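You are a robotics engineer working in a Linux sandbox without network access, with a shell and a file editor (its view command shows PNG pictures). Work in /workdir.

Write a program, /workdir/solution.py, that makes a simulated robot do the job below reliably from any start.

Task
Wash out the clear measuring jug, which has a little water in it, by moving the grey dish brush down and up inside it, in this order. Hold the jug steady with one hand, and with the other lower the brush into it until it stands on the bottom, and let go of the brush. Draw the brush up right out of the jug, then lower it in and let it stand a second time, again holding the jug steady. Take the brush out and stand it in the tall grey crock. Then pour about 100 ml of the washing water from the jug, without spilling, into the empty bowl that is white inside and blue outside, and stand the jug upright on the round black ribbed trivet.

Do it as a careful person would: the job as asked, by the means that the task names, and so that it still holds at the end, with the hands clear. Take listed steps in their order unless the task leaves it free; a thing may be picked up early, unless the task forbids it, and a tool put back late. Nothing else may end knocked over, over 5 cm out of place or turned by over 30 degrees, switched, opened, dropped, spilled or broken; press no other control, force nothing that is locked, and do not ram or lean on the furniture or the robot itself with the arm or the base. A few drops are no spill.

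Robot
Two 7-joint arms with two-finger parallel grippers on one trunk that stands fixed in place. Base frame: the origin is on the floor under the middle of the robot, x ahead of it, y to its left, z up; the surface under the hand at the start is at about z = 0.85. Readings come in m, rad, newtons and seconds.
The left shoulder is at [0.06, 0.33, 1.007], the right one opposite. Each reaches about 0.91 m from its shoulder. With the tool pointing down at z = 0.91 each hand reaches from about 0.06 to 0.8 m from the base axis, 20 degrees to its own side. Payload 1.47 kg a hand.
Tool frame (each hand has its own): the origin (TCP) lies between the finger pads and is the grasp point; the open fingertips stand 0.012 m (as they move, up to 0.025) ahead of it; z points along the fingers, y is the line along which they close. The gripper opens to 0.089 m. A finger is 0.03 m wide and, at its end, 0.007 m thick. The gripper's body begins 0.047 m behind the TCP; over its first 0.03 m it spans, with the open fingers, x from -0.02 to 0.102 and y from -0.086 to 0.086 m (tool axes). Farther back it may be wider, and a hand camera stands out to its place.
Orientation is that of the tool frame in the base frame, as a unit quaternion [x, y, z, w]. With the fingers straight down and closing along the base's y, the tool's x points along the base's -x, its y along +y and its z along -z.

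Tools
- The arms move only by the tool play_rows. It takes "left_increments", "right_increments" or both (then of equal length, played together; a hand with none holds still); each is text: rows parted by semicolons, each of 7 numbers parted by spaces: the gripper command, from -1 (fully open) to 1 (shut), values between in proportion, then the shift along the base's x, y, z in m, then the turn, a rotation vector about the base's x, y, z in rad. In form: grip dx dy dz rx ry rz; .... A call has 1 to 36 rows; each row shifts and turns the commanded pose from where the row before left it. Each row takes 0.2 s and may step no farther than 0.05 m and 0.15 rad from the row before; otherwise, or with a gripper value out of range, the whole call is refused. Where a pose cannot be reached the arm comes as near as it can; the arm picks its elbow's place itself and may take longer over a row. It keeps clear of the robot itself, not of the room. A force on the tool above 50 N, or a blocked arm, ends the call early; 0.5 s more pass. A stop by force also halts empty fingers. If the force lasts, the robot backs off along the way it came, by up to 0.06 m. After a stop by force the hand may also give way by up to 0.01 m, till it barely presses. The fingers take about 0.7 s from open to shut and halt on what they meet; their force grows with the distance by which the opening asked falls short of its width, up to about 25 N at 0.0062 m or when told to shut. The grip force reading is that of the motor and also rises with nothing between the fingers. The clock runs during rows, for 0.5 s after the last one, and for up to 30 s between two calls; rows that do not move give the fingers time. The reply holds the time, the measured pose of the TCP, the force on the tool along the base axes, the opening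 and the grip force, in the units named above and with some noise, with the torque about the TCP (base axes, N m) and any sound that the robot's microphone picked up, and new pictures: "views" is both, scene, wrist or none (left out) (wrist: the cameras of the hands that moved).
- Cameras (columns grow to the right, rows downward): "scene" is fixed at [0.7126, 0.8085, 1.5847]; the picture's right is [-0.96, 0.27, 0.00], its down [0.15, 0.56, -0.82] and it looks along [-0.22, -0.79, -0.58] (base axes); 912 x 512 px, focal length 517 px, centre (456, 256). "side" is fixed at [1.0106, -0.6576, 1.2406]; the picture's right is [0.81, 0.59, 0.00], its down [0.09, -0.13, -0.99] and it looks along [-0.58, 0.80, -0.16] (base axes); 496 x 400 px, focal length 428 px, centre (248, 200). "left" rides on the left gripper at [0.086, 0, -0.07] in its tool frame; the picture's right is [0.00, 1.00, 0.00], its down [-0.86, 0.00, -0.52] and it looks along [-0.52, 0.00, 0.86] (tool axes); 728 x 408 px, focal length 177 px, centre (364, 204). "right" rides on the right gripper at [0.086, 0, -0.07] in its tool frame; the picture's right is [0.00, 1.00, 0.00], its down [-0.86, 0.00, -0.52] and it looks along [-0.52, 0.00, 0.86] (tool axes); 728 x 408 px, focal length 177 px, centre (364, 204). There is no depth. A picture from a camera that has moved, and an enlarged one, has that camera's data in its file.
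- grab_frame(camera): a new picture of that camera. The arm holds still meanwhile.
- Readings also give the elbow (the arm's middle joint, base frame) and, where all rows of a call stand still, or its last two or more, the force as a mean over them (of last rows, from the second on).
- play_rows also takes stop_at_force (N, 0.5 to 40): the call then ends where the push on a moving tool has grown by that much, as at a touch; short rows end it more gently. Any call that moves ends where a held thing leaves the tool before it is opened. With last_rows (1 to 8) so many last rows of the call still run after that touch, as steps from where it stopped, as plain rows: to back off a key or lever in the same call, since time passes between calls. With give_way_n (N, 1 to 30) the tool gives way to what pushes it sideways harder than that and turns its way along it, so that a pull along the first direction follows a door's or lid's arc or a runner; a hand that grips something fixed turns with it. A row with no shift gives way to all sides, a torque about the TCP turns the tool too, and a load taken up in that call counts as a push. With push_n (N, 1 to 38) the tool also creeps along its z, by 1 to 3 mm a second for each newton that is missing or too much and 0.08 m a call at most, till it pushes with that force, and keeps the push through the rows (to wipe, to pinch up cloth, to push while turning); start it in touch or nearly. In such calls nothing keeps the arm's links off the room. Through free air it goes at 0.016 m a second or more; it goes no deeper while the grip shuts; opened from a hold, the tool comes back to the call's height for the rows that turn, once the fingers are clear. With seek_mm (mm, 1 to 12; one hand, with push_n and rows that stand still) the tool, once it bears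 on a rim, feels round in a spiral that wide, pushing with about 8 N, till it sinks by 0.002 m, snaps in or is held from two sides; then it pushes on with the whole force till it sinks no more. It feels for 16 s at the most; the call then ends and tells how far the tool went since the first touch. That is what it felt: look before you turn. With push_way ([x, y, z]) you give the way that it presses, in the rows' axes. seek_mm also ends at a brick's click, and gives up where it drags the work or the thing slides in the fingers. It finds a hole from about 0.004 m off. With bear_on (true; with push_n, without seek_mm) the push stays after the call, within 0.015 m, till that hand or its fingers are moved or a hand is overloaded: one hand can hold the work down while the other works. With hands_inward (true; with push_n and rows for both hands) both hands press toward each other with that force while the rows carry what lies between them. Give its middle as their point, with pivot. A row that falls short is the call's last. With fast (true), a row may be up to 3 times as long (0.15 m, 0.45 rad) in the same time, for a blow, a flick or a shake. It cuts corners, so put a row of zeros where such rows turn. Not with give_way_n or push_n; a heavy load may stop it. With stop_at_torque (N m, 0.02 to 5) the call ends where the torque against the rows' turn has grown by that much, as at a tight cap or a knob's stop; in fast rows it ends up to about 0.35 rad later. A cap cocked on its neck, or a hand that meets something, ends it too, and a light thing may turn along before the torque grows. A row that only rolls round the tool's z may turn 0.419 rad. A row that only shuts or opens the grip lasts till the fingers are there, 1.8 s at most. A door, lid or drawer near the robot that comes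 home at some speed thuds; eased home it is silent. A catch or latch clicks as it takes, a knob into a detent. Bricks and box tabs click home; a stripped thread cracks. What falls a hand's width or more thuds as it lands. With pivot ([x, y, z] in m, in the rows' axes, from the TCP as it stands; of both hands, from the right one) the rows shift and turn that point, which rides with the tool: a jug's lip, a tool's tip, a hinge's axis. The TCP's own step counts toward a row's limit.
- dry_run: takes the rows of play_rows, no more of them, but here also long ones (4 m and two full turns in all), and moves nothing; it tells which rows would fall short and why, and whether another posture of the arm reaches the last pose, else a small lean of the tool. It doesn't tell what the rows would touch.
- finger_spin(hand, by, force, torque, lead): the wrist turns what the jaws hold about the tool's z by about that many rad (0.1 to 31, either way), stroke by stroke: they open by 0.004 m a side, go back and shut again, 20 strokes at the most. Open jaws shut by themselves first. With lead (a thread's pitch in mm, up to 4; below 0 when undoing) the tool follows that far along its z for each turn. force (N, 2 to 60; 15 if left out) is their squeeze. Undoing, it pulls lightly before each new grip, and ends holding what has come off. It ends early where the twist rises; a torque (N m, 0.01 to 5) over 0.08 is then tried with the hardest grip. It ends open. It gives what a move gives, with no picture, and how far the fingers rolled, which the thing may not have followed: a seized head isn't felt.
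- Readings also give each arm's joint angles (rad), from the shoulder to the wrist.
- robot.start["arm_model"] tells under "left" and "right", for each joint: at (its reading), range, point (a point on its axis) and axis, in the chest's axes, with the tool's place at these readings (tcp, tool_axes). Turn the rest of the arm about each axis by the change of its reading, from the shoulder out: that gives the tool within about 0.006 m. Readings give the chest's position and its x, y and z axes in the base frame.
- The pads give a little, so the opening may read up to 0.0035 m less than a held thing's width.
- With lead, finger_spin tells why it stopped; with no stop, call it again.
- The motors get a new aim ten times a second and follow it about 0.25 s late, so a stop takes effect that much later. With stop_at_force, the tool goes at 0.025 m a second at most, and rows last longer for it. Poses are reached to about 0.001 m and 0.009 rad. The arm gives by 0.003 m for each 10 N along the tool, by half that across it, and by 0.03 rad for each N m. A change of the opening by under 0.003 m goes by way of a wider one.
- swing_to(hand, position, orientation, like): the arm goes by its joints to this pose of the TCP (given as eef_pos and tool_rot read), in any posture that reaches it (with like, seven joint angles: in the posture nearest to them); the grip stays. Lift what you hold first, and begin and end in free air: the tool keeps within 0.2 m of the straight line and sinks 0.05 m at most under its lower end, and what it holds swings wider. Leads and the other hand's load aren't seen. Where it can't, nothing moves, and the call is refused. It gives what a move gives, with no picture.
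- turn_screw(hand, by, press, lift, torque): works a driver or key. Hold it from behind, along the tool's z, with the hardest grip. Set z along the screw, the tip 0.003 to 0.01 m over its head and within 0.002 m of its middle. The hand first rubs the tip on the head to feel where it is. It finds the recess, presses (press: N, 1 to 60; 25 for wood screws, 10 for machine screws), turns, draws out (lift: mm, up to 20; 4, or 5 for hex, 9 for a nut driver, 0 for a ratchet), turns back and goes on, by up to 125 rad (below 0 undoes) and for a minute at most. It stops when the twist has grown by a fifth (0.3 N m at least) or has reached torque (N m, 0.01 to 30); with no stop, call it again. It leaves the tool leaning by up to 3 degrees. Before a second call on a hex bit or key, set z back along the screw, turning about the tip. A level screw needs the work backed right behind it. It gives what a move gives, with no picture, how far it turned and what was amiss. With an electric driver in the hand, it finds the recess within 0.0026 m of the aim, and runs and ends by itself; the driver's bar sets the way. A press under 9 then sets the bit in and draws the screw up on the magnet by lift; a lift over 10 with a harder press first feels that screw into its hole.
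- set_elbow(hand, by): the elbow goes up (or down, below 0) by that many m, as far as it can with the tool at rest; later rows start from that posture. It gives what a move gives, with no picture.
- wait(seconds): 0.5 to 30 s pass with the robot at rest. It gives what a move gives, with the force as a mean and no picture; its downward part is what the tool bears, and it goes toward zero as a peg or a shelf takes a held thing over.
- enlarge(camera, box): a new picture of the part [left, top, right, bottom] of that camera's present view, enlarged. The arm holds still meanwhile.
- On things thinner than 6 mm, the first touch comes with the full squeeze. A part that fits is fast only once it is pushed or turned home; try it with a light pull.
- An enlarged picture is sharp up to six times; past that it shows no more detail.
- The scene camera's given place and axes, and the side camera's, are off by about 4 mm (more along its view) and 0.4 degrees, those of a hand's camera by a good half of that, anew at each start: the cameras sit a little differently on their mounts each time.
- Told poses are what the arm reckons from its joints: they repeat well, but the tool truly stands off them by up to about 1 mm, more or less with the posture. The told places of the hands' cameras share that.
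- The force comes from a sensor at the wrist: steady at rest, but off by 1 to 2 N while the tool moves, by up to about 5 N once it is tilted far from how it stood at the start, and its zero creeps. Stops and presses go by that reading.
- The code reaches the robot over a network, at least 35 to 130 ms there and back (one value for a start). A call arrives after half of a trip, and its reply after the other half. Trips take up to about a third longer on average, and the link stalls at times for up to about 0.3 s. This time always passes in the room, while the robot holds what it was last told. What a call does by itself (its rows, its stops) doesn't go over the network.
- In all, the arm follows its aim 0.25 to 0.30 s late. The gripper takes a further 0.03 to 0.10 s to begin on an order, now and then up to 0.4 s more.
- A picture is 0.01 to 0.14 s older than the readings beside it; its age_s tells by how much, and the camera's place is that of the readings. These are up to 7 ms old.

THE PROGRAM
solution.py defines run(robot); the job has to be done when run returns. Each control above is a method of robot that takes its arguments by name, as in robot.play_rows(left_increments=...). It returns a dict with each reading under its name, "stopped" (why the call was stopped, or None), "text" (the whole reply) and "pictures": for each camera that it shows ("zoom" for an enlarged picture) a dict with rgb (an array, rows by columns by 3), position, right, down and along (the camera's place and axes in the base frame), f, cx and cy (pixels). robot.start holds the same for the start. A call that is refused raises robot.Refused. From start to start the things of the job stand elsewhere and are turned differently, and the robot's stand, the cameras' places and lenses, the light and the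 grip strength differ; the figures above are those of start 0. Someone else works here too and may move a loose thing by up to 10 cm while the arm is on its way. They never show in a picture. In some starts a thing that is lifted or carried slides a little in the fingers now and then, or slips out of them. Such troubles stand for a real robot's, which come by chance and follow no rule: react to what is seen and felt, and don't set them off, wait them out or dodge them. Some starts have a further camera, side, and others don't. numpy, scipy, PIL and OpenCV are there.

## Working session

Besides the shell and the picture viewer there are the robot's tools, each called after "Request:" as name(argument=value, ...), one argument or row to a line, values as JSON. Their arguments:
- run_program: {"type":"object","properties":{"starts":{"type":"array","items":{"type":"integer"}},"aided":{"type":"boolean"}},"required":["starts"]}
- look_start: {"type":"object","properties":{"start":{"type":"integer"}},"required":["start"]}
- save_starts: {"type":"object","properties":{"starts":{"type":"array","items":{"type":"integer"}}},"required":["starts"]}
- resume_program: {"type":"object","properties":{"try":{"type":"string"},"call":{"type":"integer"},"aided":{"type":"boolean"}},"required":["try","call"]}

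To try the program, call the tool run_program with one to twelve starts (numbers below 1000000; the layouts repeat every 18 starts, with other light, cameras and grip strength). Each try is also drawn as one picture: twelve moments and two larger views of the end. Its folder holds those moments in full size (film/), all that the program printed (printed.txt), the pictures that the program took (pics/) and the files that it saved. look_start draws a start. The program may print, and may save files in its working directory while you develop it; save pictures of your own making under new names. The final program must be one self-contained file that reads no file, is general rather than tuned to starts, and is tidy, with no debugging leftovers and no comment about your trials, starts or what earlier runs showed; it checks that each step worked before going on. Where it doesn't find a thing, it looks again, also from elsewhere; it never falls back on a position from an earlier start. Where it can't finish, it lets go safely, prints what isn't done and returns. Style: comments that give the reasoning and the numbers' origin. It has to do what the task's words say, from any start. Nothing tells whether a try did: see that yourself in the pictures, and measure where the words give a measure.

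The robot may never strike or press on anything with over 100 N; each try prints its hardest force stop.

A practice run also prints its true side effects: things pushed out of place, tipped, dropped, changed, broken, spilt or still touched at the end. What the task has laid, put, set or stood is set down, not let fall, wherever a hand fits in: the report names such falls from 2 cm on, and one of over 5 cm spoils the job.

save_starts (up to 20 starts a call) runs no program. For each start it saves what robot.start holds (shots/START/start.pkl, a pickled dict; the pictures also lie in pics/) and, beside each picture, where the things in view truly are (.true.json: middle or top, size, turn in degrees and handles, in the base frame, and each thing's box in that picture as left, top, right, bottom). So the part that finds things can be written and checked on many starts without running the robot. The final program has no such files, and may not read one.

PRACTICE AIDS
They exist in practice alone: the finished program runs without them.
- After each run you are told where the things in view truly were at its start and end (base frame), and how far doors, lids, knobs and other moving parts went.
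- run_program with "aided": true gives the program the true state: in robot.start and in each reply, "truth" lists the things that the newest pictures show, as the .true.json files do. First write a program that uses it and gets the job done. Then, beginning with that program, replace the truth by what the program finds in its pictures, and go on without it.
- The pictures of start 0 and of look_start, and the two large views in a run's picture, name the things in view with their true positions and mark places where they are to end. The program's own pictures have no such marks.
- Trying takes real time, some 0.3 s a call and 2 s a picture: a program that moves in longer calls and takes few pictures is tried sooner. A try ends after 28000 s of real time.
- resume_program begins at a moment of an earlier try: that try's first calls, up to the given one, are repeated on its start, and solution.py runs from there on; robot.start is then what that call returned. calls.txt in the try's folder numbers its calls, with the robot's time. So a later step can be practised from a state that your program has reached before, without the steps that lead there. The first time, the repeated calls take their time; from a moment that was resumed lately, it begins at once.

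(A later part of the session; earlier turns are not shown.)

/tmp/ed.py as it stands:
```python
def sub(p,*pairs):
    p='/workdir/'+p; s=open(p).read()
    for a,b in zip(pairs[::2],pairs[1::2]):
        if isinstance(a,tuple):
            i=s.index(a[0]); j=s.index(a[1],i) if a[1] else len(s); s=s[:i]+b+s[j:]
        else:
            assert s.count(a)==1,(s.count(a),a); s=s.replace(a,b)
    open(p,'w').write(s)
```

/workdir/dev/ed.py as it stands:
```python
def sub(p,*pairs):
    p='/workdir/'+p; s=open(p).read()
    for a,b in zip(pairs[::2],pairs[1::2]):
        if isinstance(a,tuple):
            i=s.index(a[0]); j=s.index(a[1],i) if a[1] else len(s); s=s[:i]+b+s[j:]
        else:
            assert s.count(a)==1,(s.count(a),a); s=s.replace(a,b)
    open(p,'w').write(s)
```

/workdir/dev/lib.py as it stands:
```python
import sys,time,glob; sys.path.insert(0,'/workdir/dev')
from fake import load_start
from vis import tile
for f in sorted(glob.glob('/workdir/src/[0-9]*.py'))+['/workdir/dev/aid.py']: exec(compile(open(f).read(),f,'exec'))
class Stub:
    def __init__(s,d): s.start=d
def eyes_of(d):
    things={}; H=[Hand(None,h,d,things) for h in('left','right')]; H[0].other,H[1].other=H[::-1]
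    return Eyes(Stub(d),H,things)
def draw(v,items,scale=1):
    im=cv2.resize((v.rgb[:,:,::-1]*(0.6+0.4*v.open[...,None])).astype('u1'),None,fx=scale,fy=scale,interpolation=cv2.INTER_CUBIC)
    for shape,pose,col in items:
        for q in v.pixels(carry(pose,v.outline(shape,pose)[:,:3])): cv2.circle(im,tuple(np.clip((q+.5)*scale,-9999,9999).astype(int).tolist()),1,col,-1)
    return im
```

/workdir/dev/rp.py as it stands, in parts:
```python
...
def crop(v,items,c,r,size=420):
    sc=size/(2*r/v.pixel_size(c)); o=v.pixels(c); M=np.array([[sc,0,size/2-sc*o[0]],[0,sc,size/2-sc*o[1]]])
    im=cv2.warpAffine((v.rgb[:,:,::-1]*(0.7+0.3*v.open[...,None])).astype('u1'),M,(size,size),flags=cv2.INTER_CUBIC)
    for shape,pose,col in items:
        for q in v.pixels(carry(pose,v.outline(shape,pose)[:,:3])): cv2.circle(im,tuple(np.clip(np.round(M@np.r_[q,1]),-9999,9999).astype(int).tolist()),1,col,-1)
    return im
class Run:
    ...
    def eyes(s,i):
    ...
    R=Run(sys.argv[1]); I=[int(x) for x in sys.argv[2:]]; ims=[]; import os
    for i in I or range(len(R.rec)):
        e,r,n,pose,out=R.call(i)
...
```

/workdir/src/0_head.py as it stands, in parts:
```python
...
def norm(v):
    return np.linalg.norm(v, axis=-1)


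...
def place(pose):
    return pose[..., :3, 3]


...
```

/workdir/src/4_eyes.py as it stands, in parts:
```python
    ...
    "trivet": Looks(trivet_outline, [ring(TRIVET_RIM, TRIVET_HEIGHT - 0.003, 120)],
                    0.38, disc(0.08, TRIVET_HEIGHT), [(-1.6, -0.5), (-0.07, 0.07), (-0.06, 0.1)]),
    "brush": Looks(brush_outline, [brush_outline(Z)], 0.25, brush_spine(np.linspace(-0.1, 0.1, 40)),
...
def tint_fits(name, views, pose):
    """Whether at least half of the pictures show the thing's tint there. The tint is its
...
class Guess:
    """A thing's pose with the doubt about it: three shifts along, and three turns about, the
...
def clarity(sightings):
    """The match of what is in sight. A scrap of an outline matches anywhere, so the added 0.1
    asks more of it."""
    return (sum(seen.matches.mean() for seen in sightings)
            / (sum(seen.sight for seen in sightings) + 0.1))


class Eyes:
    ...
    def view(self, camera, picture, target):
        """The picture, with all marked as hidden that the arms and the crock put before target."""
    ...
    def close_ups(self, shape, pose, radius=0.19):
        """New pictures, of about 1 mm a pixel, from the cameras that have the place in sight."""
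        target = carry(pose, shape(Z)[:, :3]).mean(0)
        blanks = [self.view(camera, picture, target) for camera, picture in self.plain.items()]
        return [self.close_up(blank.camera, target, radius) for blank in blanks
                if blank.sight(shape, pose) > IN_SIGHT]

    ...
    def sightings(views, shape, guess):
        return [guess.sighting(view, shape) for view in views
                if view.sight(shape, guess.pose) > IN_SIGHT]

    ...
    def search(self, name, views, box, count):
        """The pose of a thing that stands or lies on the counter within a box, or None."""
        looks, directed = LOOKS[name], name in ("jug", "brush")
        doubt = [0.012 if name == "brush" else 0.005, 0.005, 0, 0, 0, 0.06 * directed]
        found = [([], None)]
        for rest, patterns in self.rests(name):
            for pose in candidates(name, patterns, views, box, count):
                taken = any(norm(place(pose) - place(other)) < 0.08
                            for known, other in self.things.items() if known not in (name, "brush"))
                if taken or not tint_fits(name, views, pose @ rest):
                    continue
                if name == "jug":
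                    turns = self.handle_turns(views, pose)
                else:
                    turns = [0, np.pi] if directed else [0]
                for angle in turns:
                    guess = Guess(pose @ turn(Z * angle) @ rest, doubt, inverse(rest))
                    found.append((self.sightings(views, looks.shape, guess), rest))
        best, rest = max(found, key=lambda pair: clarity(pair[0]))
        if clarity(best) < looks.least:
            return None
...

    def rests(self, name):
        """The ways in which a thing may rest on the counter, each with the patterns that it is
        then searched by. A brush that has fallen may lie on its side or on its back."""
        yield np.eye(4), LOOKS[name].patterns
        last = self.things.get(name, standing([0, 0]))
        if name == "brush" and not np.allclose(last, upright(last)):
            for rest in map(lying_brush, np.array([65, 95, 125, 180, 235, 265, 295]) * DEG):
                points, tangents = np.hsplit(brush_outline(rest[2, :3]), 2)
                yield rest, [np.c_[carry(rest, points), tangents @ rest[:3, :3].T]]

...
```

Request:
run_program(
  starts=[38,43,48,50,53,42],
  aided=true,
)

```text
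start 38: the program ran to its end; ended at 287 s after 250 calls; force stops 0; side effects: none; picture: runs/012_start38/film.png
truly, at the start (base frame, m): measuring jug middle [0.521, 0.037, 0.922], turned 179.0 degrees; dish brush middle [0.441, -0.163, 0.87], turned -111.0 degrees; utensil crock middle [0.639, -0.131, 0.93], turned -130.0 degrees; cereal bowl middle [0.567, 0.266, 0.884], turned 81.0 degrees; trivet top [0.821, 0.179, 0.868], turned 164.0 degrees
truly, at the end (base frame, m): measuring jug middle [0.522, 0.037, 0.922], turned 179.0 degrees; dish brush middle [0.652, -0.146, 0.975], turned 134.0 degrees; utensil crock middle [0.639, -0.131, 0.93], turned -130.0 degrees; cereal bowl middle [0.567, 0.266, 0.884], turned 81.0 degrees; trivet top [0.821, 0.179, 0.868], turned 164.0 degrees
truly, parts that move: left hot plate heat dial turns from 210 (shut) to 0 (open) degrees: 210 at the start, 210 to 210 on the way, 210 at the end
Trying to stand the jug on the trivet: the trivet is not to be seen.
Trying to stand the jug on the trivet: the trivet is not to be seen.
Trying to stand the jug on the trivet: the trivet is not to be seen.
Trying to stand the jug on the trivet: the trivet is not to be seen.
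Trying to stand the jug on the trivet: the trivet is not to be seen.
Not done: stand the jug on the trivet.
real 995 s, cpu 64 s

start 43: the program ran to its end; ended at 272 s after 237 calls; force stops 0; side effects: none; picture: runs/012_start43/film.png
truly, at the start (base frame, m): measuring jug middle [0.355, 0.133, 0.922], turned -44.0 degrees; dish brush middle [0.286, -0.147, 0.87], turned 92.0 degrees; utensil crock middle [0.543, -0.212, 0.93], turned 121.0 degrees; cereal bowl middle [0.344, 0.471, 0.884], turned 1.0 degrees; trivet top [0.821, 0.28, 0.868], turned 0.0 degrees
truly, at the end (base frame, m): measuring jug middle [0.335, 0.151, 0.922], turned 173.0 degrees; dish brush middle [0.563, -0.227, 0.977], turned 150.0 degrees; utensil crock middle [0.543, -0.212, 0.93], turned 121.0 degrees; cereal bowl middle [0.344, 0.471, 0.884], turned 1.0 degrees; trivet top [0.821, 0.28, 0.868], turned 0.0 degrees
truly, parts that move: left hot plate heat dial turns from 210 (shut) to 0 (open) degrees: 210 at the start, 210 to 210 on the way, 210 at the end; kitchen scale tare button slides from 0 (shut) to 2 (open) mm: -0 at the start, -0 to -0 on the way, -0 at the end
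Trying to stand the jug on the trivet: the trivet is not to be seen.
Trying to stand the jug on the trivet: the trivet is not to be seen.
Trying to stand the jug on the trivet: the trivet is not to be seen.
Trying to stand the jug on the trivet: the trivet is not to be seen.
Trying to stand the jug on the trivet: the trivet is not to be seen.
Not done: stand the jug on the trivet.
real 972 s, cpu 59 s

start 48: the program ran to its end; ended at 282 s after 225 calls; force stops 0; side effects: none; picture: runs/012_start48/film.png
truly, at the start (base frame, m): measuring jug middle [0.642, 0.051, 0.922], turned -15.0 degrees; dish brush middle [0.411, -0.014, 0.87], turned -80.0 degrees; utensil crock middle [0.645, -0.188, 0.93], turned 162.0 degrees; cereal bowl middle [0.579, 0.326, 0.884], turned 92.0 degrees; trivet top [0.857, 0.166, 0.868], turned 83.0 degrees
truly, at the end (base frame, m): measuring jug middle [0.631, 0.07, 0.922], turned 71.0 degrees; dish brush middle [0.664, -0.177, 0.976], turned -149.0 degrees; utensil crock middle [0.645, -0.188, 0.93], turned 162.0 degrees; cereal bowl middle [0.579, 0.326, 0.884], turned 92.0 degrees; trivet top [0.857, 0.166, 0.868], turned 83.0 degrees
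truly, parts that move: left hot plate heat dial turns from 210 (shut) to 0 (open) degrees: 210 at the start, 210 to 210 on the way, 210 at the end
Trying to stand the jug on the trivet: the trivet is not to be seen.
Trying to stand the jug on the trivet: the trivet is not to be seen.
Trying to stand the jug on the trivet: the trivet is not to be seen.
Trying to stand the jug on the trivet: the trivet is not to be seen.
Trying to stand the jug on the trivet: the trivet is not to be seen.
Not done: stand the jug on the trivet.
real 905 s, cpu 53 s

start 50: the program ran to its end; ended at 344 s after 271 calls; force stops 0; side effects: none; picture: runs/012_start50/film.png
truly, at the start (base frame, m): measuring jug middle [0.471, 0.174, 0.922], turned -114.0 degrees; dish brush middle [0.439, -0.155, 0.87], turned 118.0 degrees; utensil crock middle [0.628, -0.238, 0.93], turned 103.0 degrees; cereal bowl middle [0.406, 0.489, 0.884], turned -149.0 degrees; trivet top [0.897, 0.194, 0.868], turned -83.0 degrees
truly, at the end (base frame, m): measuring jug middle [0.465, 0.196, 0.922], turned 155.0 degrees; dish brush middle [0.651, -0.234, 0.977], turned -166.0 degrees; utensil crock middle [0.628, -0.238, 0.93], turned 103.0 degrees; cereal bowl middle [0.406, 0.489, 0.884], turned -149.0 degrees; trivet top [0.897, 0.194, 0.868], turned -83.0 degrees
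truly, parts that move: left hot plate heat dial turns from 210 (shut) to 0 (open) degrees: 210 at the start, 210 to 210 on the way, 210 at the end
Trying to stand the brush in the jug a second time: the right hand cannot get to the brush.
Trying to stand the brush in the jug a second time: the right hand cannot get to the brush.
Trying to stand the brush in the jug a second time: the right hand cannot get to the brush.
Trying to stand the jug on the trivet: the trivet is not to be seen.
Trying to stand the jug on the trivet: the trivet is not to be seen.
Trying to stand the jug on the trivet: the trivet is not to be seen.
Trying to stand the jug on the trivet: the trivet is not to be seen.
Trying to stand the jug on the trivet: the trivet is not to be seen.
Not done: stand the jug on the trivet.
real 1112 s, cpu 66 s

start 53: the program ran to its end; ended at 285 s after 242 calls; force stops 0; side effects: none; picture: runs/012_start53/film.png
truly, at the start (base frame, m): measuring jug middle [0.592, 0.079, 0.922], turned -22.0 degrees; dish brush middle [0.456, -0.174, 0.87], turned -85.0 degrees; utensil crock middle [0.652, -0.138, 0.93], turned 90.0 degrees; cereal bowl middle [0.372, 0.121, 0.884], turned 95.0 degrees; trivet top [0.847, 0.139, 0.868], turned 114.0 degrees
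truly, at the end (base frame, m): measuring jug middle [0.569, 0.1, 0.922], turned 128.0 degrees; dish brush middle [0.671, -0.125, 0.976], turned -149.0 degrees; utensil crock middle [0.652, -0.138, 0.93], turned 90.0 degrees; cereal bowl middle [0.372, 0.121, 0.884], turned 95.0 degrees; trivet top [0.847, 0.139, 0.868], turned 114.0 degrees
Trying to stand the jug on the trivet: the trivet is not to be seen.
Trying to stand the jug on the trivet: the trivet is not to be seen.
Trying to stand the jug on the trivet: the trivet is not to be seen.
Trying to stand the jug on the trivet: the trivet is not to be seen.
Trying to stand the jug on the trivet: the trivet is not to be seen.
Not done: stand the jug on the trivet.
real 973 s, cpu 59 s

start 42: the program ran to its end; ended at 250 s after 212 calls; force stops 0; side effects: none; picture: runs/012_start42/film.png
truly, at the start (base frame, m): measuring jug middle [0.486, 0.01, 0.922], turned -8.0 degrees; dish brush middle [0.446, -0.253, 0.87], turned 82.0 degrees; utensil crock middle [0.664, -0.169, 0.93], turned 108.0 degrees; cereal bowl middle [0.407, 0.375, 0.884], turned -116.0 degrees; trivet top [0.829, 0.171, 0.868], turned 51.0 degrees
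truly, at the end (base frame, m): measuring jug middle [0.456, 0.013, 0.922], turned 170.0 degrees; dish brush middle [0.679, -0.153, 0.976], turned -135.0 degrees; utensil crock middle [0.664, -0.169, 0.93], turned 108.0 degrees; cereal bowl middle [0.407, 0.375, 0.884], turned -116.0 degrees; trivet top [0.829, 0.171, 0.868], turned 51.0 degrees
Trying to stand the jug on the trivet: the trivet is not to be seen.
Trying to stand the jug on the trivet: the trivet is not to be seen.
Trying to stand the jug on the trivet: the trivet is not to be seen.
Trying to stand the jug on the trivet: the trivet is not to be seen.
Trying to stand the jug on the trivet: the trivet is not to be seen.
Not done: stand the jug on the trivet.
real 798 s, cpu 47 s
```

```bash
cd /workdir/dev; export OMP_NUM_THREADS=1; for s in 38 43 48; do grep -n "trivet" ../runs/012_start$s/log.txt | head -2; done
cat > /tmp/t.py <<'E'
import sys; sys.path.insert(0,'/workdir/dev')
from rp import *
ims=[]
for s in (38,43,48,50,53,42):
    R=Run(f'012_start{s}'); I=[i for i,r in enumerate(R.rec) if r['args']==['trivet']]
    for i in I[:2]:
        e,r=R.eyes(i); P=e.things['trivet']; V=e.close_ups(trivet_outline,P)
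        S=e.sightings(V,trivet_outline,Guess(P,[.005,.005,0,0,0,0]))
        print(s,i,r['out'],'tint',[tint_fits('trivet',[v],P) for v in V],'%.2f'%clarity(S),[(x.view.camera,round(float(clarity([x])),2),round(float(x.sight),2)) for x in S], 'jugdist %.3f'%norm(place(P)-place(e.things['jug'])))
    if len(ims)<9: ims+=[crop(v,[],place(P)+Z*.05,.16) for v in V]
ims+=[ims[0]*0]*(-len(ims)%3); cv2.imwrite('../view/z.png',np.vstack([np.hstack(ims[k:k+3]) for k in range(0,9,3)]))
E
python3 /tmp/t.py
```

```text
1:   look 0 survey [['crock', 'bowl', 'trivet', 'jug', 'brush']] ['scene', 'left', 'right'] 7.5s None
134:   look 29 locate ['trivet'] ['scene', 'left', 'right'] 0.4s None
1:   look 0 survey [['crock', 'bowl', 'trivet', 'jug', 'brush']] ['scene', 'left', 'right'] 8.3s None
125:   look 29 locate ['trivet'] ['scene', 'left', 'right'] 0.4s None
1:   look 0 survey [['crock', 'bowl', 'trivet', 'jug', 'brush']] ['scene', 'left', 'right'] 7.2s None
125:   look 26 locate ['trivet'] ['scene', 'left'] 0.3s None
38 29 None tint [True, np.False_, True] 0.59 [('scene', 0.58, 1.0), ('left', 0.52, 1.0), ('right', 0.55, 0.5)] jugdist 0.114
38 30 trouble tint [True, True, True] 0.58 [('scene', 0.57, 1.0), ('left', 0.54, 1.0), ('right', 0.46, 0.5)] jugdist 0.016
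43 29 None tint [True, True, True] 0.60 [('scene', 0.5, 1.0), ('left', 0.58, 1.0), ('right', 0.59, 0.97)] jugdist 0.112
43 30 trouble tint [True, True, np.False_] 0.58 [('scene', 0.52, 1.0), ('left', 0.62, 0.79), ('right', 0.49, 0.93)] jugdist 0.017
48 26 None tint [True, True] 0.53 [('scene', 0.47, 1.0), ('left', 0.54, 0.89)] jugdist 0.117
48 27 trouble tint [True, True] 0.59 [('scene', 0.56, 0.76), ('left', 0.55, 0.76)] jugdist 0.020
50 34 None tint [True, np.False_] 0.49 [('scene', 0.5, 1.0), ('left', 0.41, 0.71)] jugdist 0.114
50 35 trouble tint [True, np.False_] 0.58 [('scene', 0.5, 0.79), ('left', 0.6, 0.71)] jugdist 0.019
53 29 None tint [True, np.False_] 0.52 [('scene', 0.51, 1.0), ('left', 0.46, 0.6)] jugdist 0.114
53 30 trouble tint [True, np.False_] 0.64 [('scene', 0.57, 0.74), ('left', 0.63, 0.64)] jugdist 0.021
42 25 None tint [True, True, True] 0.60 [('scene', 0.57, 1.0), ('left', 0.58, 0.96), ('right', 0.51, 0.47)] jugdist 0.118
42 26 trouble tint [True, True, True] 0.61 [('scene', 0.6, 1.0), ('left', 0.6, 0.8), ('right', 0.46, 0.47)] jugdist 0.020
```

View /workdir/view/z.png

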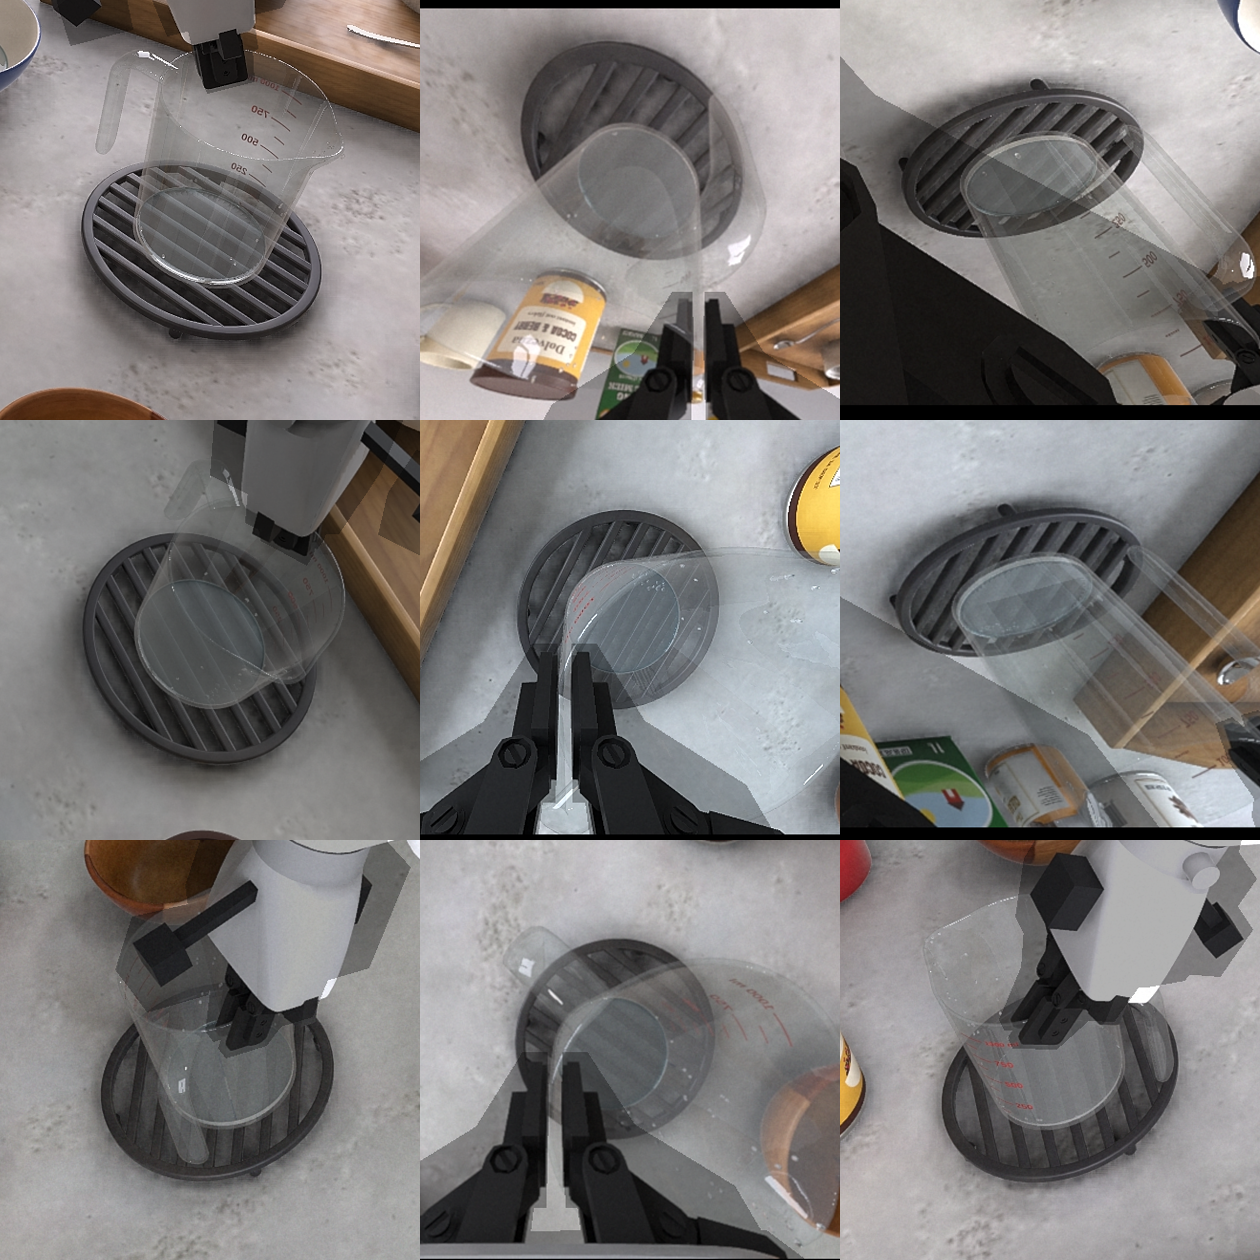

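```bash
cd /workdir/dev; export OMP_NUM_THREADS=1; python3 - <<'E'
from ed import sub
sub('src/4_eyes.py',
('                taken = any(','                if name == "jug":\n                    turns'),'''                if not self.may_be(name, views, pose @ rest):
                    continue
''',
'''    def rests(self''','''    def may_be(self, name, views, pose):
        """Away from its last place, a thing has to show its tint, where nothing else stands."""
        gaps = {known: norm(place(pose) - place(other)) for known, other in self.things.items()}
        if gaps.pop(name, 1) < 0.015:
            return True
        gaps.pop("brush", None)
        return min(gaps.values(), default=1) > 0.08 and tint_fits(name, views, pose)

    def rests(self''',
'[(-1.6, -0.5), (-0.07','[(-1.6, -0.35), (-0.07')
E
sed -i 's/for i in I or range(len(R.rec)):/for i in I or [i for i,r in enumerate(R.rec) if not (isinstance(r["out"],str) and r["args"]==["trivet"])]:/' rp.py
(for s in 38 43 48; do python3 rp.py 012_start$s > /tmp/r$s.txt 2>&1; done &) ; for s in 50 53 42; do python3 rp.py 012_start$s > /tmp/r$s.txt 2>&1; done; sleep 5; for s in 38 43 50; do echo == $s; head -36 /tmp/r$s.txt | sed 's/ tilt 0.0\/0 $//' | grep -v trivet; done
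```

```text
== 38
0 survey jug 7.5s 0.42 x1 3/3 None [-1  0  0] yaw 179/179 tilt 0.0/0 | before 
1 locate brush 1.3s 0.54 x1 3/3  [-1  2 -1] yaw -111/-111
2 locate brush 1.1s 0.53 x1 3/3  [-1  2 -1] yaw -111/-111
3 locate brush 7.1s 0.54 x1 3/3  [-1  3 -1] yaw -111/-111
4 locate jug 0.6s 0.49 x1 2/2  [0 0 0] yaw 179/179
5 locate jug 0.5s 0.43 x1 2/2  [0 0 0] yaw 179/179
6 load brush 0.9s 0.54 x2 2/2  [ 0 -2  3] yaw 87/90 tilt 96.4/97 | before [-1 -5  9] yaw 92/90 tilt 92.9/97
7 standi brush 1.2s 0.49 x0 1/2  [0 1 3] yaw -125/-125 tilt 62.5/62 | before [ 4 -3  3] yaw -123/-125 tilt 65.1/62
8 load brush 0.9s 0.53 x2 2/2  [ 0 -2  2] yaw 74/82 tilt 92.5/93 | before [ 0 -1  4] yaw 89/82 tilt 93.0/93
9 standi brush 1.8s 0.51 x1 2/3  [-1  0  2] yaw -106/-106 tilt 60.2/61 | before [-1 -2  3] yaw -105/-106 tilt 60.0/61
10 locate crock 0.2s 0.53 x7 2/2  [-2  1  0] 
11 locate crock 0.2s 0.52 x3 2/2  [-2  1  0] 
12 load brush 1.0s 0.44 x1 2/2  [0 0 1] yaw -43/-43 tilt 97.9/99 | before [-6  5  4] yaw -43/-43 tilt 93.2/99
13 locate crock 0.3s 0.49 x0 2/2  [-2  2  0] 
14 standi brush 1.6s 0.62 x2 3/3  [0 0 2] yaw 134/134 tilt 59.4/60 | before [-1  2  8] yaw 135/134 tilt 62.6/60
15 locate jug 1.0s 0.50 x4 3/3  [-1  0  0] yaw 178/179
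16 locate jug 0.9s 0.49 x1 3/3  [0 0 0] yaw 179/179
17 locate bowl 0.3s 0.64 x2 3/3  [-1  0  0] 
18 load jug 2.3s 0.43 x2 3/3  [-1  1 -1] yaw -119/-120 tilt 0.2/1 | before [0 0 0] yaw -120/-120 tilt 0.2/1
19 load jug 2.3s 0.36 x2 3/3  [ 0 -1 -1] yaw -119/-119 tilt 59.3/59 | before [-1 -1 -1] yaw -119/-119 tilt 59.6/59
20 locate bowl 0.3s 0.63 x3 3/3  [ 0 -1  0] 
21 water_ bowl 0.2s 0.045 152 171 42.13297447469811 [ 0 -1  0] 
22 load jug 2.3s 0.37 x2 3/3  [-1 -1 -1] yaw -119/-119 tilt 60.2/60 | before [-1 -1 -1] yaw -119/-119 tilt 60.3/60
23 locate bowl 0.3s 0.65 x2 3/3  [0 0 0] 
24 water_ bowl 0.2s 0.051 152 171 92.41477908603174 [0 0 0] 
25 load jug 2.4s 0.36 x2 3/3  [ 0 -1 -1] yaw -120/-119 tilt 59.9/59 | before [-1 -2  0] yaw -120/-119 tilt 59.8/59
26 locate bowl 0.3s 0.69 x1 3/3  [-1 -1  0] 
27 water_ bowl 0.2s 0.053 152 171 100.49802620600757 [-1 -1  0] 
28 load jug 1.6s 0.38 x2 2/2  [-1 -2 -1] yaw 164/165 tilt 0.9/1 | before [ 0  0 -1] yaw 165/165 tilt 0.4/1
31 load jug 1.5s 0.43 x5 2/2  [-1 -1 -2] yaw 166/166 tilt 0.4/0 | before [-1 -2 -2] yaw 165/166 tilt 0.1/0
34 load jug 2.2s 0.41 x1 3/3  [-2 -1 -1] yaw 165/166 tilt 0.5/0 | before [-1 -1 -1] yaw 165/166 tilt 0.1/0
37 load jug 2.1s 0.41 x3 3/3  [ 0 -1 -2] yaw 166/166 tilt 0.5/0 | before [-1 -1 -2] yaw 165/166 tilt 0.1/0
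== 43
0 survey jug 7.8s 0.41 x5 3/3 None [ 0 -2  0] yaw -44/-44 tilt 0.0/0 | before 
1 locate brush 1.3s 0.47 x3 3/3  [ 2 -3 -1] yaw 92/92
2 locate brush 1.3s 0.47 x1 3/3  [ 2 -2 -1] yaw 92/92
3 locate jug 0.5s 0.46 x1 2/2  [ 1 -2  0] yaw -44/-44
4 locate jug 0.5s 0.46 x3 2/2  [0 0 0] yaw -44/-44
5 load brush 0.8s 0.52 x2 2/2  [0 1 0] yaw -4/-2 tilt 95.6/97 | before [-4  1  3] yaw -2/-2 tilt 93.2/97
6 standi brush 1.9s 0.48 x4 3/3  [0 1 2] yaw 145/145 tilt 61.1/62 | before [-3 -3  8] yaw 147/145 tilt 65.4/62
7 standi brush 1.8s 0.47 x4 3/3  [-3  2  0] yaw 145/145 tilt 60.7/62 | before [0 1 2] yaw 145/145 tilt 61.1/62
8 load brush 0.8s 0.46 x2 1/2  [ 8 -5 13] yaw -10/15 tilt 101.3/97 | before [-6  1 21] yaw -0/15 tilt 93.2/97
9 standi brush 1.7s 0.45 x4 3/3  [-1  1  2] yaw 147/147 tilt 61.2/63 | before [ 9 -1  8] yaw 150/147 tilt 62.0/63
10 locate crock 0.2s 0.56 x0 1/2  [-2  1  0] 
11 locate crock 0.2s 0.55 x5 2/2  [-1  1  0] 
12 load brush 1.3s 0.39 x1 2/3  [-1  1 -2] yaw -23/-25 tilt 96.3/99 | before [-7  2 -1] yaw -30/-25 tilt 93.1/99
13 locate crock 0.2s 0.52 x3 2/2  [-1  2  0] 
14 standi brush 1.3s 0.62 x1 3/3  [-1  2  0] yaw 152/150 tilt 63.6/64 | before [-5  6  0] yaw 150/150 tilt 62.3/64
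15 locate jug 0.8s 0.53 x1 3/3  [-1  0  0] yaw -41/-41
16 locate jug 0.9s 0.54 x1 3/3  [ 0 -1  0] yaw -41/-41
17 locate bowl 0.3s 0.76 x0 3/3  [0 0 0] 
18 load jug 1.3s 0.49 x1 2/2  [-1  0 -1] yaw 101/101 tilt 0.5/1 | before [-1  1 -1] yaw 100/101 tilt 0.2/1
19 load jug 0.7s 0.28 x0 1/1  [ 0  2 -1] yaw 101/102 tilt 59.7/59 | before [-1  1 -1] yaw 101/102 tilt 59.3/59
20 locate bowl 0.3s 0.80 x1 3/3  [-1 -1  0] 
21 water_ bowl 0.2s 0.056 121 136 46.54275238020901 [-1 -1  0] 
22 load jug 0.7s 0.32 x0 1/1  [ 0  2 -1] yaw 102/103 tilt 60.4/59 | before [-1  2 -1] yaw 101/103 tilt 60.2/59
23 locate bowl 0.2s 0.80 x1 3/3  [-1  0  0] 
24 water_ bowl 0.2s 0.055 122 136 90.49665718503954 [-1  0  0] 
25 load jug 0.6s 0.32 x1 1/1  [ 0  2 -2] yaw 102/103 tilt 60.1/59 | before [-1  2 -1] yaw 101/103 tilt 60.2/59
26 locate bowl 0.2s 0.79 x0 3/3  [-1  0  0] 
27 water_ bowl 0.2s 0.056 122 136 103.89344314691303 [-1  0  0] 
28 load jug 1.8s 0.35 x6 3/3  [1 1 1] yaw 167/168 tilt 3.5/3 | before [-2  0  4] yaw 165/168 tilt 0.4/3
31 load jug 2.1s 0.37 x3 3/3  [-1  0 -2] yaw 166/167 tilt 2.2/2 | before [-3 -1  1] yaw 165/167 tilt 0.2/2
34 load jug 2.2s 0.41 x2 3/3  [ 1  0 -1] yaw 166/166 tilt 0.3/0 | before [ 0  0 -2] yaw 165/166 tilt 0.1/0
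37 load jug 2.2s 0.40 x1 3/3  [ 0 -1 -1] yaw 165/165 tilt 0.1/0 | before [ 0 -1 -1] yaw 165/165 tilt 0.1/0
== 50
0 survey jug 7.3s 0.30 x2 3/3 None [0 3 0] yaw -114/-114 tilt 0.0/0 | before 
1 locate brush 1.4s 0.50 x1 3/3  [ 2  4 -1] yaw 118/118
2 locate brush 1.5s 0.51 x4 3/3  [ 1  0 -1] yaw 118/118
3 locate jug 1.1s 0.46 x1 2/2  [ 0 -1  0] yaw -114/-114
4 locate jug 0.6s 0.44 x0 2/2  [ 1 -1  0] yaw -114/-114
5 load brush 0.9s 0.50 x1 2/2  [0 2 1] yaw 72/79 tilt 94.0/93 | before [-1  0  8] yaw 78/79 tilt 92.7/93
6 standi brush 2.0s 0.50 x1 2/3  [-1  1  2] yaw -136/-136 tilt 61.4/62 | before [ 3 -2  1] yaw -138/-136 tilt 65.2/62
7 standi brush 1.9s 0.51 x1 2/3  [-1  0  2] yaw -136/-136 tilt 62.1/62 | before [-1  1  2] yaw -136/-136 tilt 61.4/62
8 standi brush 1.9s 0.62 x0 2/3  [-1 -2  0] yaw -137/-136 tilt 62.7/62 | before [-2  0  2] yaw -136/-136 tilt 62.1/62
9 standi brush 1.8s 0.55 x0 2/3  [ 0 -2 -1] yaw -135/-136 tilt 60.9/62 | before [-1 -2  0] yaw -137/-136 tilt 62.7/62
10 standi brush 1.9s 0.47 x3 3/3  [-1  1  2] yaw -136/-136 tilt 61.5/62 | before [ 0 -2 -1] yaw -135/-136 tilt 60.9/62
11 locate jug 1.0s 0.43 x0 2/2  [1 1 0] yaw -113/-113
12 locate jug 0.2s 0.38 x0 1/1  [ 2 -1  0] yaw -113/-113
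13 load brush 0.4s 0.43 x0 1/1  [-1  0  1] yaw 76/80 tilt 93.3/93 | before [-1  0  1] yaw 76/80 tilt 93.2/93
14 standi brush 1.3s 0.56 x0 1/2  [-1  1  1] yaw -71/-71 tilt 62.4/62 | before [-3  1  2] yaw -72/-71 tilt 64.9/62
15 locate crock 0.3s 0.56 x4 2/2  [ 0 -1  0] 
16 locate crock 0.3s 0.55 x4 2/2  [-1  0  0] 
17 load brush 1.5s 0.44 x3 3/3  [-2  1 -3] yaw 49/46 tilt 92.2/93 | before [-2  0  1] yaw 19/46 tilt 93.1/93
18 locate crock 0.3s 0.50 x3 2/2  [-1  1  0] 
19 standi brush 0.9s 0.56 x0 2/2  [-1  2 -1] yaw -166/-166 tilt 61.7/63 | before [-5  0 -1] yaw -164/-166 tilt 62.9/63
20 locate jug 0.9s 0.50 x4 3/3  [0 0 0] yaw -113/-113
21 locate jug 1.6s 0.48 x2 3/3  [0 1 0] yaw -113/-113
22 locate bowl 0.2s 0.67 x9 3/3  [-1  0  0] 
23 load jug 1.4s 0.43 x2 2/2  [1 1 1] yaw -101/-101 tilt 0.9/1 | before [1 2 3] yaw -100/-101 tilt 0.2/1
24 load jug 1.6s 0.37 x3 2/2  [ 0  0 -1] yaw -100/-102 tilt 59.8/59 | before [ 0  1 -1] yaw -101/-102 tilt 59.5/59
25 locate bowl 0.3s 0.78 x0 2/3  [-1 -1  0] 
26 water_ bowl 0.2s 0.050 165 173 41.96661086545552 [-1 -1  0] 
27 load jug 1.6s 0.39 x5 2/2  [0 0 0] yaw -99/-101 tilt 60.8/59 | before [-1  0 -1] yaw -100/-101 tilt 60.4/59
28 locate bowl 0.3s 0.80 x0 2/3  [-2 -1  0] 
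29 water_ bowl 0.2s 0.045 165 171 88.08411938669384 [-2 -1  0] 
30 load jug 1.6s 0.43 x4 2/2  [-1  0  0] yaw -99/-101 tilt 60.0/58 | before [-1  0 -1] yaw -101/-101 tilt 60.0/58
31 locate bowl 0.3s 0.74 x3 3/3  [-2 -1  0] 
32 water_ bowl 0.2s 0.043 165 175 99.15535889146214 [-2 -1  0] 
33 load jug 1.6s 0.39 x3 2/2  [-1  0 -1] yaw 166/166 tilt 3.9/4 | before [-3 -2  2] yaw 165/166 tilt 0.3/4
36 load jug 1.6s 0.47 x2 2/2  [-1  0  0] yaw 151/150 tilt 0.6/1 | before [-1  0  0] yaw 150/150 tilt 0.4/1
```

```bash
cd /workdir/dev; export OMP_NUM_THREADS=1; for s in 48 53 42; do echo == $s; head -32 /tmp/r$s.txt | sed 's/ tilt 0.0\/0 $//' | grep -E "load brush|standi|water|locate jug" | cut -c1-130; done; grep -v -E "swing \[|off \[" ../runs/012_start43/log.txt | sed -n 12,48p | cut -c1-150
```

```text
== 48
3 locate jug 0.8s 0.43 x2 3/3  [-2  2  0] yaw -16/-15
4 locate jug 0.9s 0.35 x1 2/2  [-1  1  0] yaw -16/-15
5 load brush 0.7s 0.45 x2 2/2  [0 2 1] yaw 84/76 tilt 92.9/93 | before [0 0 3] yaw 75/76 tilt 92.8/93
6 standi brush 1.7s 0.45 x3 3/3  [0 1 2] yaw -137/-136 tilt 62.0/62 | before [ 1 -1  3] yaw -137/-136 tilt 65.2/62
7 load brush 0.8s 0.40 x2 2/2  [-1  2  2] yaw 58/53 tilt 93.3/93 | before [-1  0  2] yaw 55/53 tilt 93.3/93
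8 standi brush 1.7s 0.46 x2 3/3  [1 0 1] yaw -151/-151 tilt 62.0/63 | before [ 1 -1  3] yaw -153/-151 tilt 65.3/63
11 load brush 1.3s 0.46 x6 3/3  [-1  0  0] yaw -21/-9 tilt 91.9/93 | before [-1  3  1] yaw 28/-9 tilt 92.8/93
13 standi brush 0.5s 0.52 x0 1/1  [-2  2 -1] yaw -150/-149 tilt 61.4/61 | before [-4 -1  1] yaw -151/-149 tilt 62.3/61
14 locate jug 0.9s 0.44 x1 2/2  [-1  1  0] yaw -16/-14
15 locate jug 0.8s 0.41 x2 3/3  [-1  0  0] yaw -15/-14
16 locate jug 0.8s 0.43 x1 3/3  [0 1 0] yaw 106/106
21 water_ bowl 0.1s 0.047 98 93 48.56994110133016 [ 0 -1  0] 
24 water_ bowl 0.2s 0.049 98 93 95.59541850720882 [ 0 -1  0] 
== 53
3 locate jug 0.3s 0.41 x0 1/1  [-1  2  0] yaw -24/-22
4 locate jug 0.6s 0.39 x2 2/2  [-2  2  0] yaw -23/-22
5 load brush 1.0s 0.43 x2 2/2  [1 2 3] yaw 87/87 tilt 93.2/93 | before [ 1 -1  5] yaw 77/87 tilt 93.0/93
6 standi brush 2.1s 0.47 x3 3/3  [0 1 1] yaw -135/-135 tilt 61.0/61 | before [ 2 -2  3] yaw -138/-135 tilt 65.4/61
7 load brush 1.0s 0.38 x2 2/2  [1 1 0] yaw 49/57 tilt 92.9/94 | before [0 0 1] yaw 58/57 tilt 93.4/94
8 standi brush 1.9s 0.48 x5 3/3  [1 1 2] yaw -156/-155 tilt 63.0/62 | before [ 1 -3  2] yaw -154/-155 tilt 65.7/62
11 load brush 1.2s 0.40 x2 3/3  [-1  2  0] yaw -11/0 tilt 91.9/93 | before [-3  4  3] yaw 47/0 tilt 93.0/93
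13 standi brush 0.8s 0.50 x1 1/2  [-8  7  2] yaw -127/-149 tilt 58.3/62 | before [-3 -2  0] yaw -150/-149 tilt 62.6/62
14 locate jug 0.8s 0.44 x4 3/3  [-1  2  0] yaw -22/-21
15 locate jug 0.9s 0.42 x1 3/3  [-1  2  0] yaw -22/-21
16 locate jug 1.0s 0.43 x2 2/2  [0 1 0] yaw 98/98
21 water_ bowl 0.2s 0.050 194 177 46.184426962599396 [ 0 -1  0] 
24 water_ bowl 0.2s 0.045 194 176 92.34810958329498 [-1 -1  0] 
27 water_ bowl 0.2s 0.046 194 176 99.92981998259923 [-1 -1  0] 
== 42
3 locate jug 0.6s 0.52 x0 2/2  [1 1 0] yaw -8/-8
4 locate jug 0.5s 0.47 x2 2/2  [0 1 0] yaw -8/-8
5 load brush 0.4s 0.43 x0 1/1  [-1  5  2] yaw 88/83 tilt 95.4/93 | before [-1  1  1] yaw 90/83 tilt 93.3/93
6 standi brush 1.3s 0.50 x1 2/2  [-1  2  1] yaw -121/-121 tilt 61.2/62 | before [1 4 0] yaw -124/-121 tilt 65.6/62
7 load brush 0.4s 0.38 x0 1/1  [-1  2  1] yaw 78/82 tilt 93.1/93 | before [-1  2  1] yaw 74/82 tilt 93.1/93
8 standi brush 1.1s 0.50 x0 2/2  [-1  1  1] yaw -139/-138 tilt 61.3/61 | before [ 2 -2  2] yaw -138/-138 tilt 65.2/61
11 load brush 1.3s 0.47 x1 3/3  [0 0 1] yaw 39/42 tilt 92.4/93 | before [0 0 0] yaw 44/42 tilt 93.1/93
13 standi brush 0.9s 0.52 x0 1/2  [1 1 1] yaw -134/-135 tilt 62.0/62 | before [-2 -1  3] yaw -135/-135 tilt 62.7/62
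14 locate jug 0.9s 0.52 x5 3/3  [-1  4  0] yaw -7/-7
15 locate jug 0.9s 0.51 x2 3/3  [1 1 0] yaw -7/-7
20 water_ bowl 0.2s 0.056 122 131 53.67244446548789 [0 1 0] 
23 water_ bowl 0.2s 0.055 122 131 96.49984626508514 [0 1 0] 
31.8 play_rows wash>steady_jug>close_in_on_jug>set_gap gaps 0.0396 0.0248 F [0.5, -0.3, 0.0] [0.5, -0.3, -0.4]  
34.0 play_rows wash>steady_jug>close_in_on_jug>move gaps 0.0396 0.0248 F [0.5, -0.2, -0.2] [0.5, -0.3, -0.2]  
35.4 play_rows wash>steady_jug>grip>set_gap gaps 0.0072 0.0248 F [1.1, -0.7, -0.2] [0.4, -0.2, -0.1]  
37.7 swing_to wash>stand_brush>bring_brush_over>travel gaps 0.0072 0.0248 F [1.0, -0.9, -0.2] [0.4, 0.2, -0.6]  
39.5 swing_to wash>stand_brush>bring_brush_over>travel gaps 0.0072 0.0248 F [0.7, -0.5, -0.1] [0.8, 0.4, 0.0]  
   look 5 load ['right'] ['scene', 'right'] 0.9s pose
41.3 play_rows wash>stand_brush>bring_brush_over>move gaps 0.0072 0.0248 F [0.8, -0.3, -0.1] [1.0, 0.4, 0.0]  
43.0 play_rows wash>stand_brush>move gaps 0.0072 0.0248 F [0.8, -0.7, 0.0] [1.3, 0.2, 0.3]  
46.0 play_rows wash>stand_brush>move gaps 0.0072 0.0248 F [0.8, -0.4, -0.3] [0.9, -0.1, -0.4]  
47.3 play_rows wash>stand_brush>touch_down>move gaps 0.0072 0.0248 F [0.6, -1.1, -0.3] [1.2, -0.2, 0.5] stopped in row 4 (right hand): the force on th
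48.6 play_rows wash>stand_brush>let_go>set_gap gaps 0.0072 0.05 F [1.0, -1.0, -0.5] [0.6, 0.1, 0.7]  
50.0 play_rows wash>stand_brush>back_off>move gaps 0.0072 0.05 F [0.8, -1.0, -0.2] [0.6, -0.2, 0.6]  
51.5 wait wash>stand_brush gaps 0.0072 0.05 F [0.7, -0.9, -0.3] [0.7, -0.2, 0.5]  
   look 6 standing_brush ['jug'] ['scene', 'left', 'right'] 1.9s pose
55.9 swing_to wash>take_brush>reach_standing_brush>travel gaps 0.0072 0.05 F [0.9, -0.7, 0.8] [0.7, -0.1, 1.0]  
58.1 swing_to wash>take_brush>reach_standing_brush>travel gaps 0.0072 0.05 F [0.5, -0.9, 0.0] [0.9, 0.0, 1.6]  
   look 7 standing_brush ['jug'] ['scene', 'left', 'right'] 2.0s pose
61.1 play_rows wash>take_brush>reach_standing_brush>move gaps 0.0072 0.05 F [0.6, -0.5, 0.1] [0.8, 0.0, 1.4]  
62.9 play_rows wash>take_brush>move gaps 0.0072 0.05 F [0.7, -0.1, 0.2] [0.8, -0.1, 1.3]  
64.2 play_rows wash>take_brush>take>grip>set_gap gaps 0.0072 0.0172 F [0.8, -1.2, -0.2] [-0.4, -0.2, 5.3]  
67.6 play_rows wash>take_brush>move gaps 0.0072 0.0156 F [0.7, -0.5, -0.4] [0.6, 0.1, 0.6]  
68.8 play_rows wash>stand_brush>bring_brush_over>move gaps 0.0072 0.0156 F [0.4, -0.3, 0.0] [0.7, -0.1, 0.5]  
   look 8 load ['right'] ['scene', 'right'] 0.9s pose
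72.0 play_rows wash>stand_brush>bring_brush_over>move gaps 0.0072 0.0156 F [0.7, -0.3, -0.1] [0.4, 0.0, 1.0]  
73.8 play_rows wash>stand_brush>move gaps 0.0072 0.0156 F [0.8, -0.5, 0.0] [0.8, -0.2, 0.7]  
76.8 play_rows wash>stand_brush>move gaps 0.0072 0.0164 F [-1.9, 1.5, 0.8] [5.0, -3.1, 2.2]  
78.0 play_rows wash>stand_brush>touch_down>move gaps 0.0072 0.016 F [-0.5, 0.0, 0.1] [2.5, -0.8, 0.8] stopped in row 3 (right hand): the force on the 
80.2 play_rows wash>stand_brush>let_go>set_gap gaps 0.0072 0.05 F [-0.1, -0.5, 0.1] [1.2, 0.0, 1.5]  
81.4 play_rows wash>stand_brush>back_off>move gaps 0.0072 0.05 F [0.2, -0.4, 0.2] [1.2, -0.4, 0.7]  
83.0 wait wash>stand_brush gaps 0.0072 0.05 F [0.1, -0.6, 0.2] [0.8, 0.0, 1.2]  
   look 9 standing_brush ['jug'] ['scene', 'left', 'right'] 1.7s pose
85.8 play_rows put_brush_away>take_brush>reach_standing_brush>move gaps 0.0072 0.05 F [0.0, -0.4, 0.1] [0.9, 0.1, 1.0]  
87.6 play_rows put_brush_away>take_brush>move gaps 0.0072 0.05 F [0.0, -0.5, -0.2] [0.6, -0.1, 1.2]  
89.0 play_rows put_brush_away>take_brush>take>grip>set_gap gaps 0.0072 0.0172 F [0.5, -0.7, -0.2] [-0.3, -0.1, 5.8]  
92.4 play_rows put_brush_away>take_brush>move gaps 0.0072 0.016 F [0.8, -0.3, -0.2] [0.9, 0.0, 0.6]  
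93.7 play_rows put_brush_away>free_jug>let_go>set_gap gaps 0.0396 0.016 F [0.8, -0.1, -0.4] [0.7, -0.2, 0.3]  
94.9 play_rows put_brush_away>free_jug>back_off>move gaps 0.0396 0.016 F [0.8, 0.0, -0.5] [1.0, 0.1, 0.5]  
```

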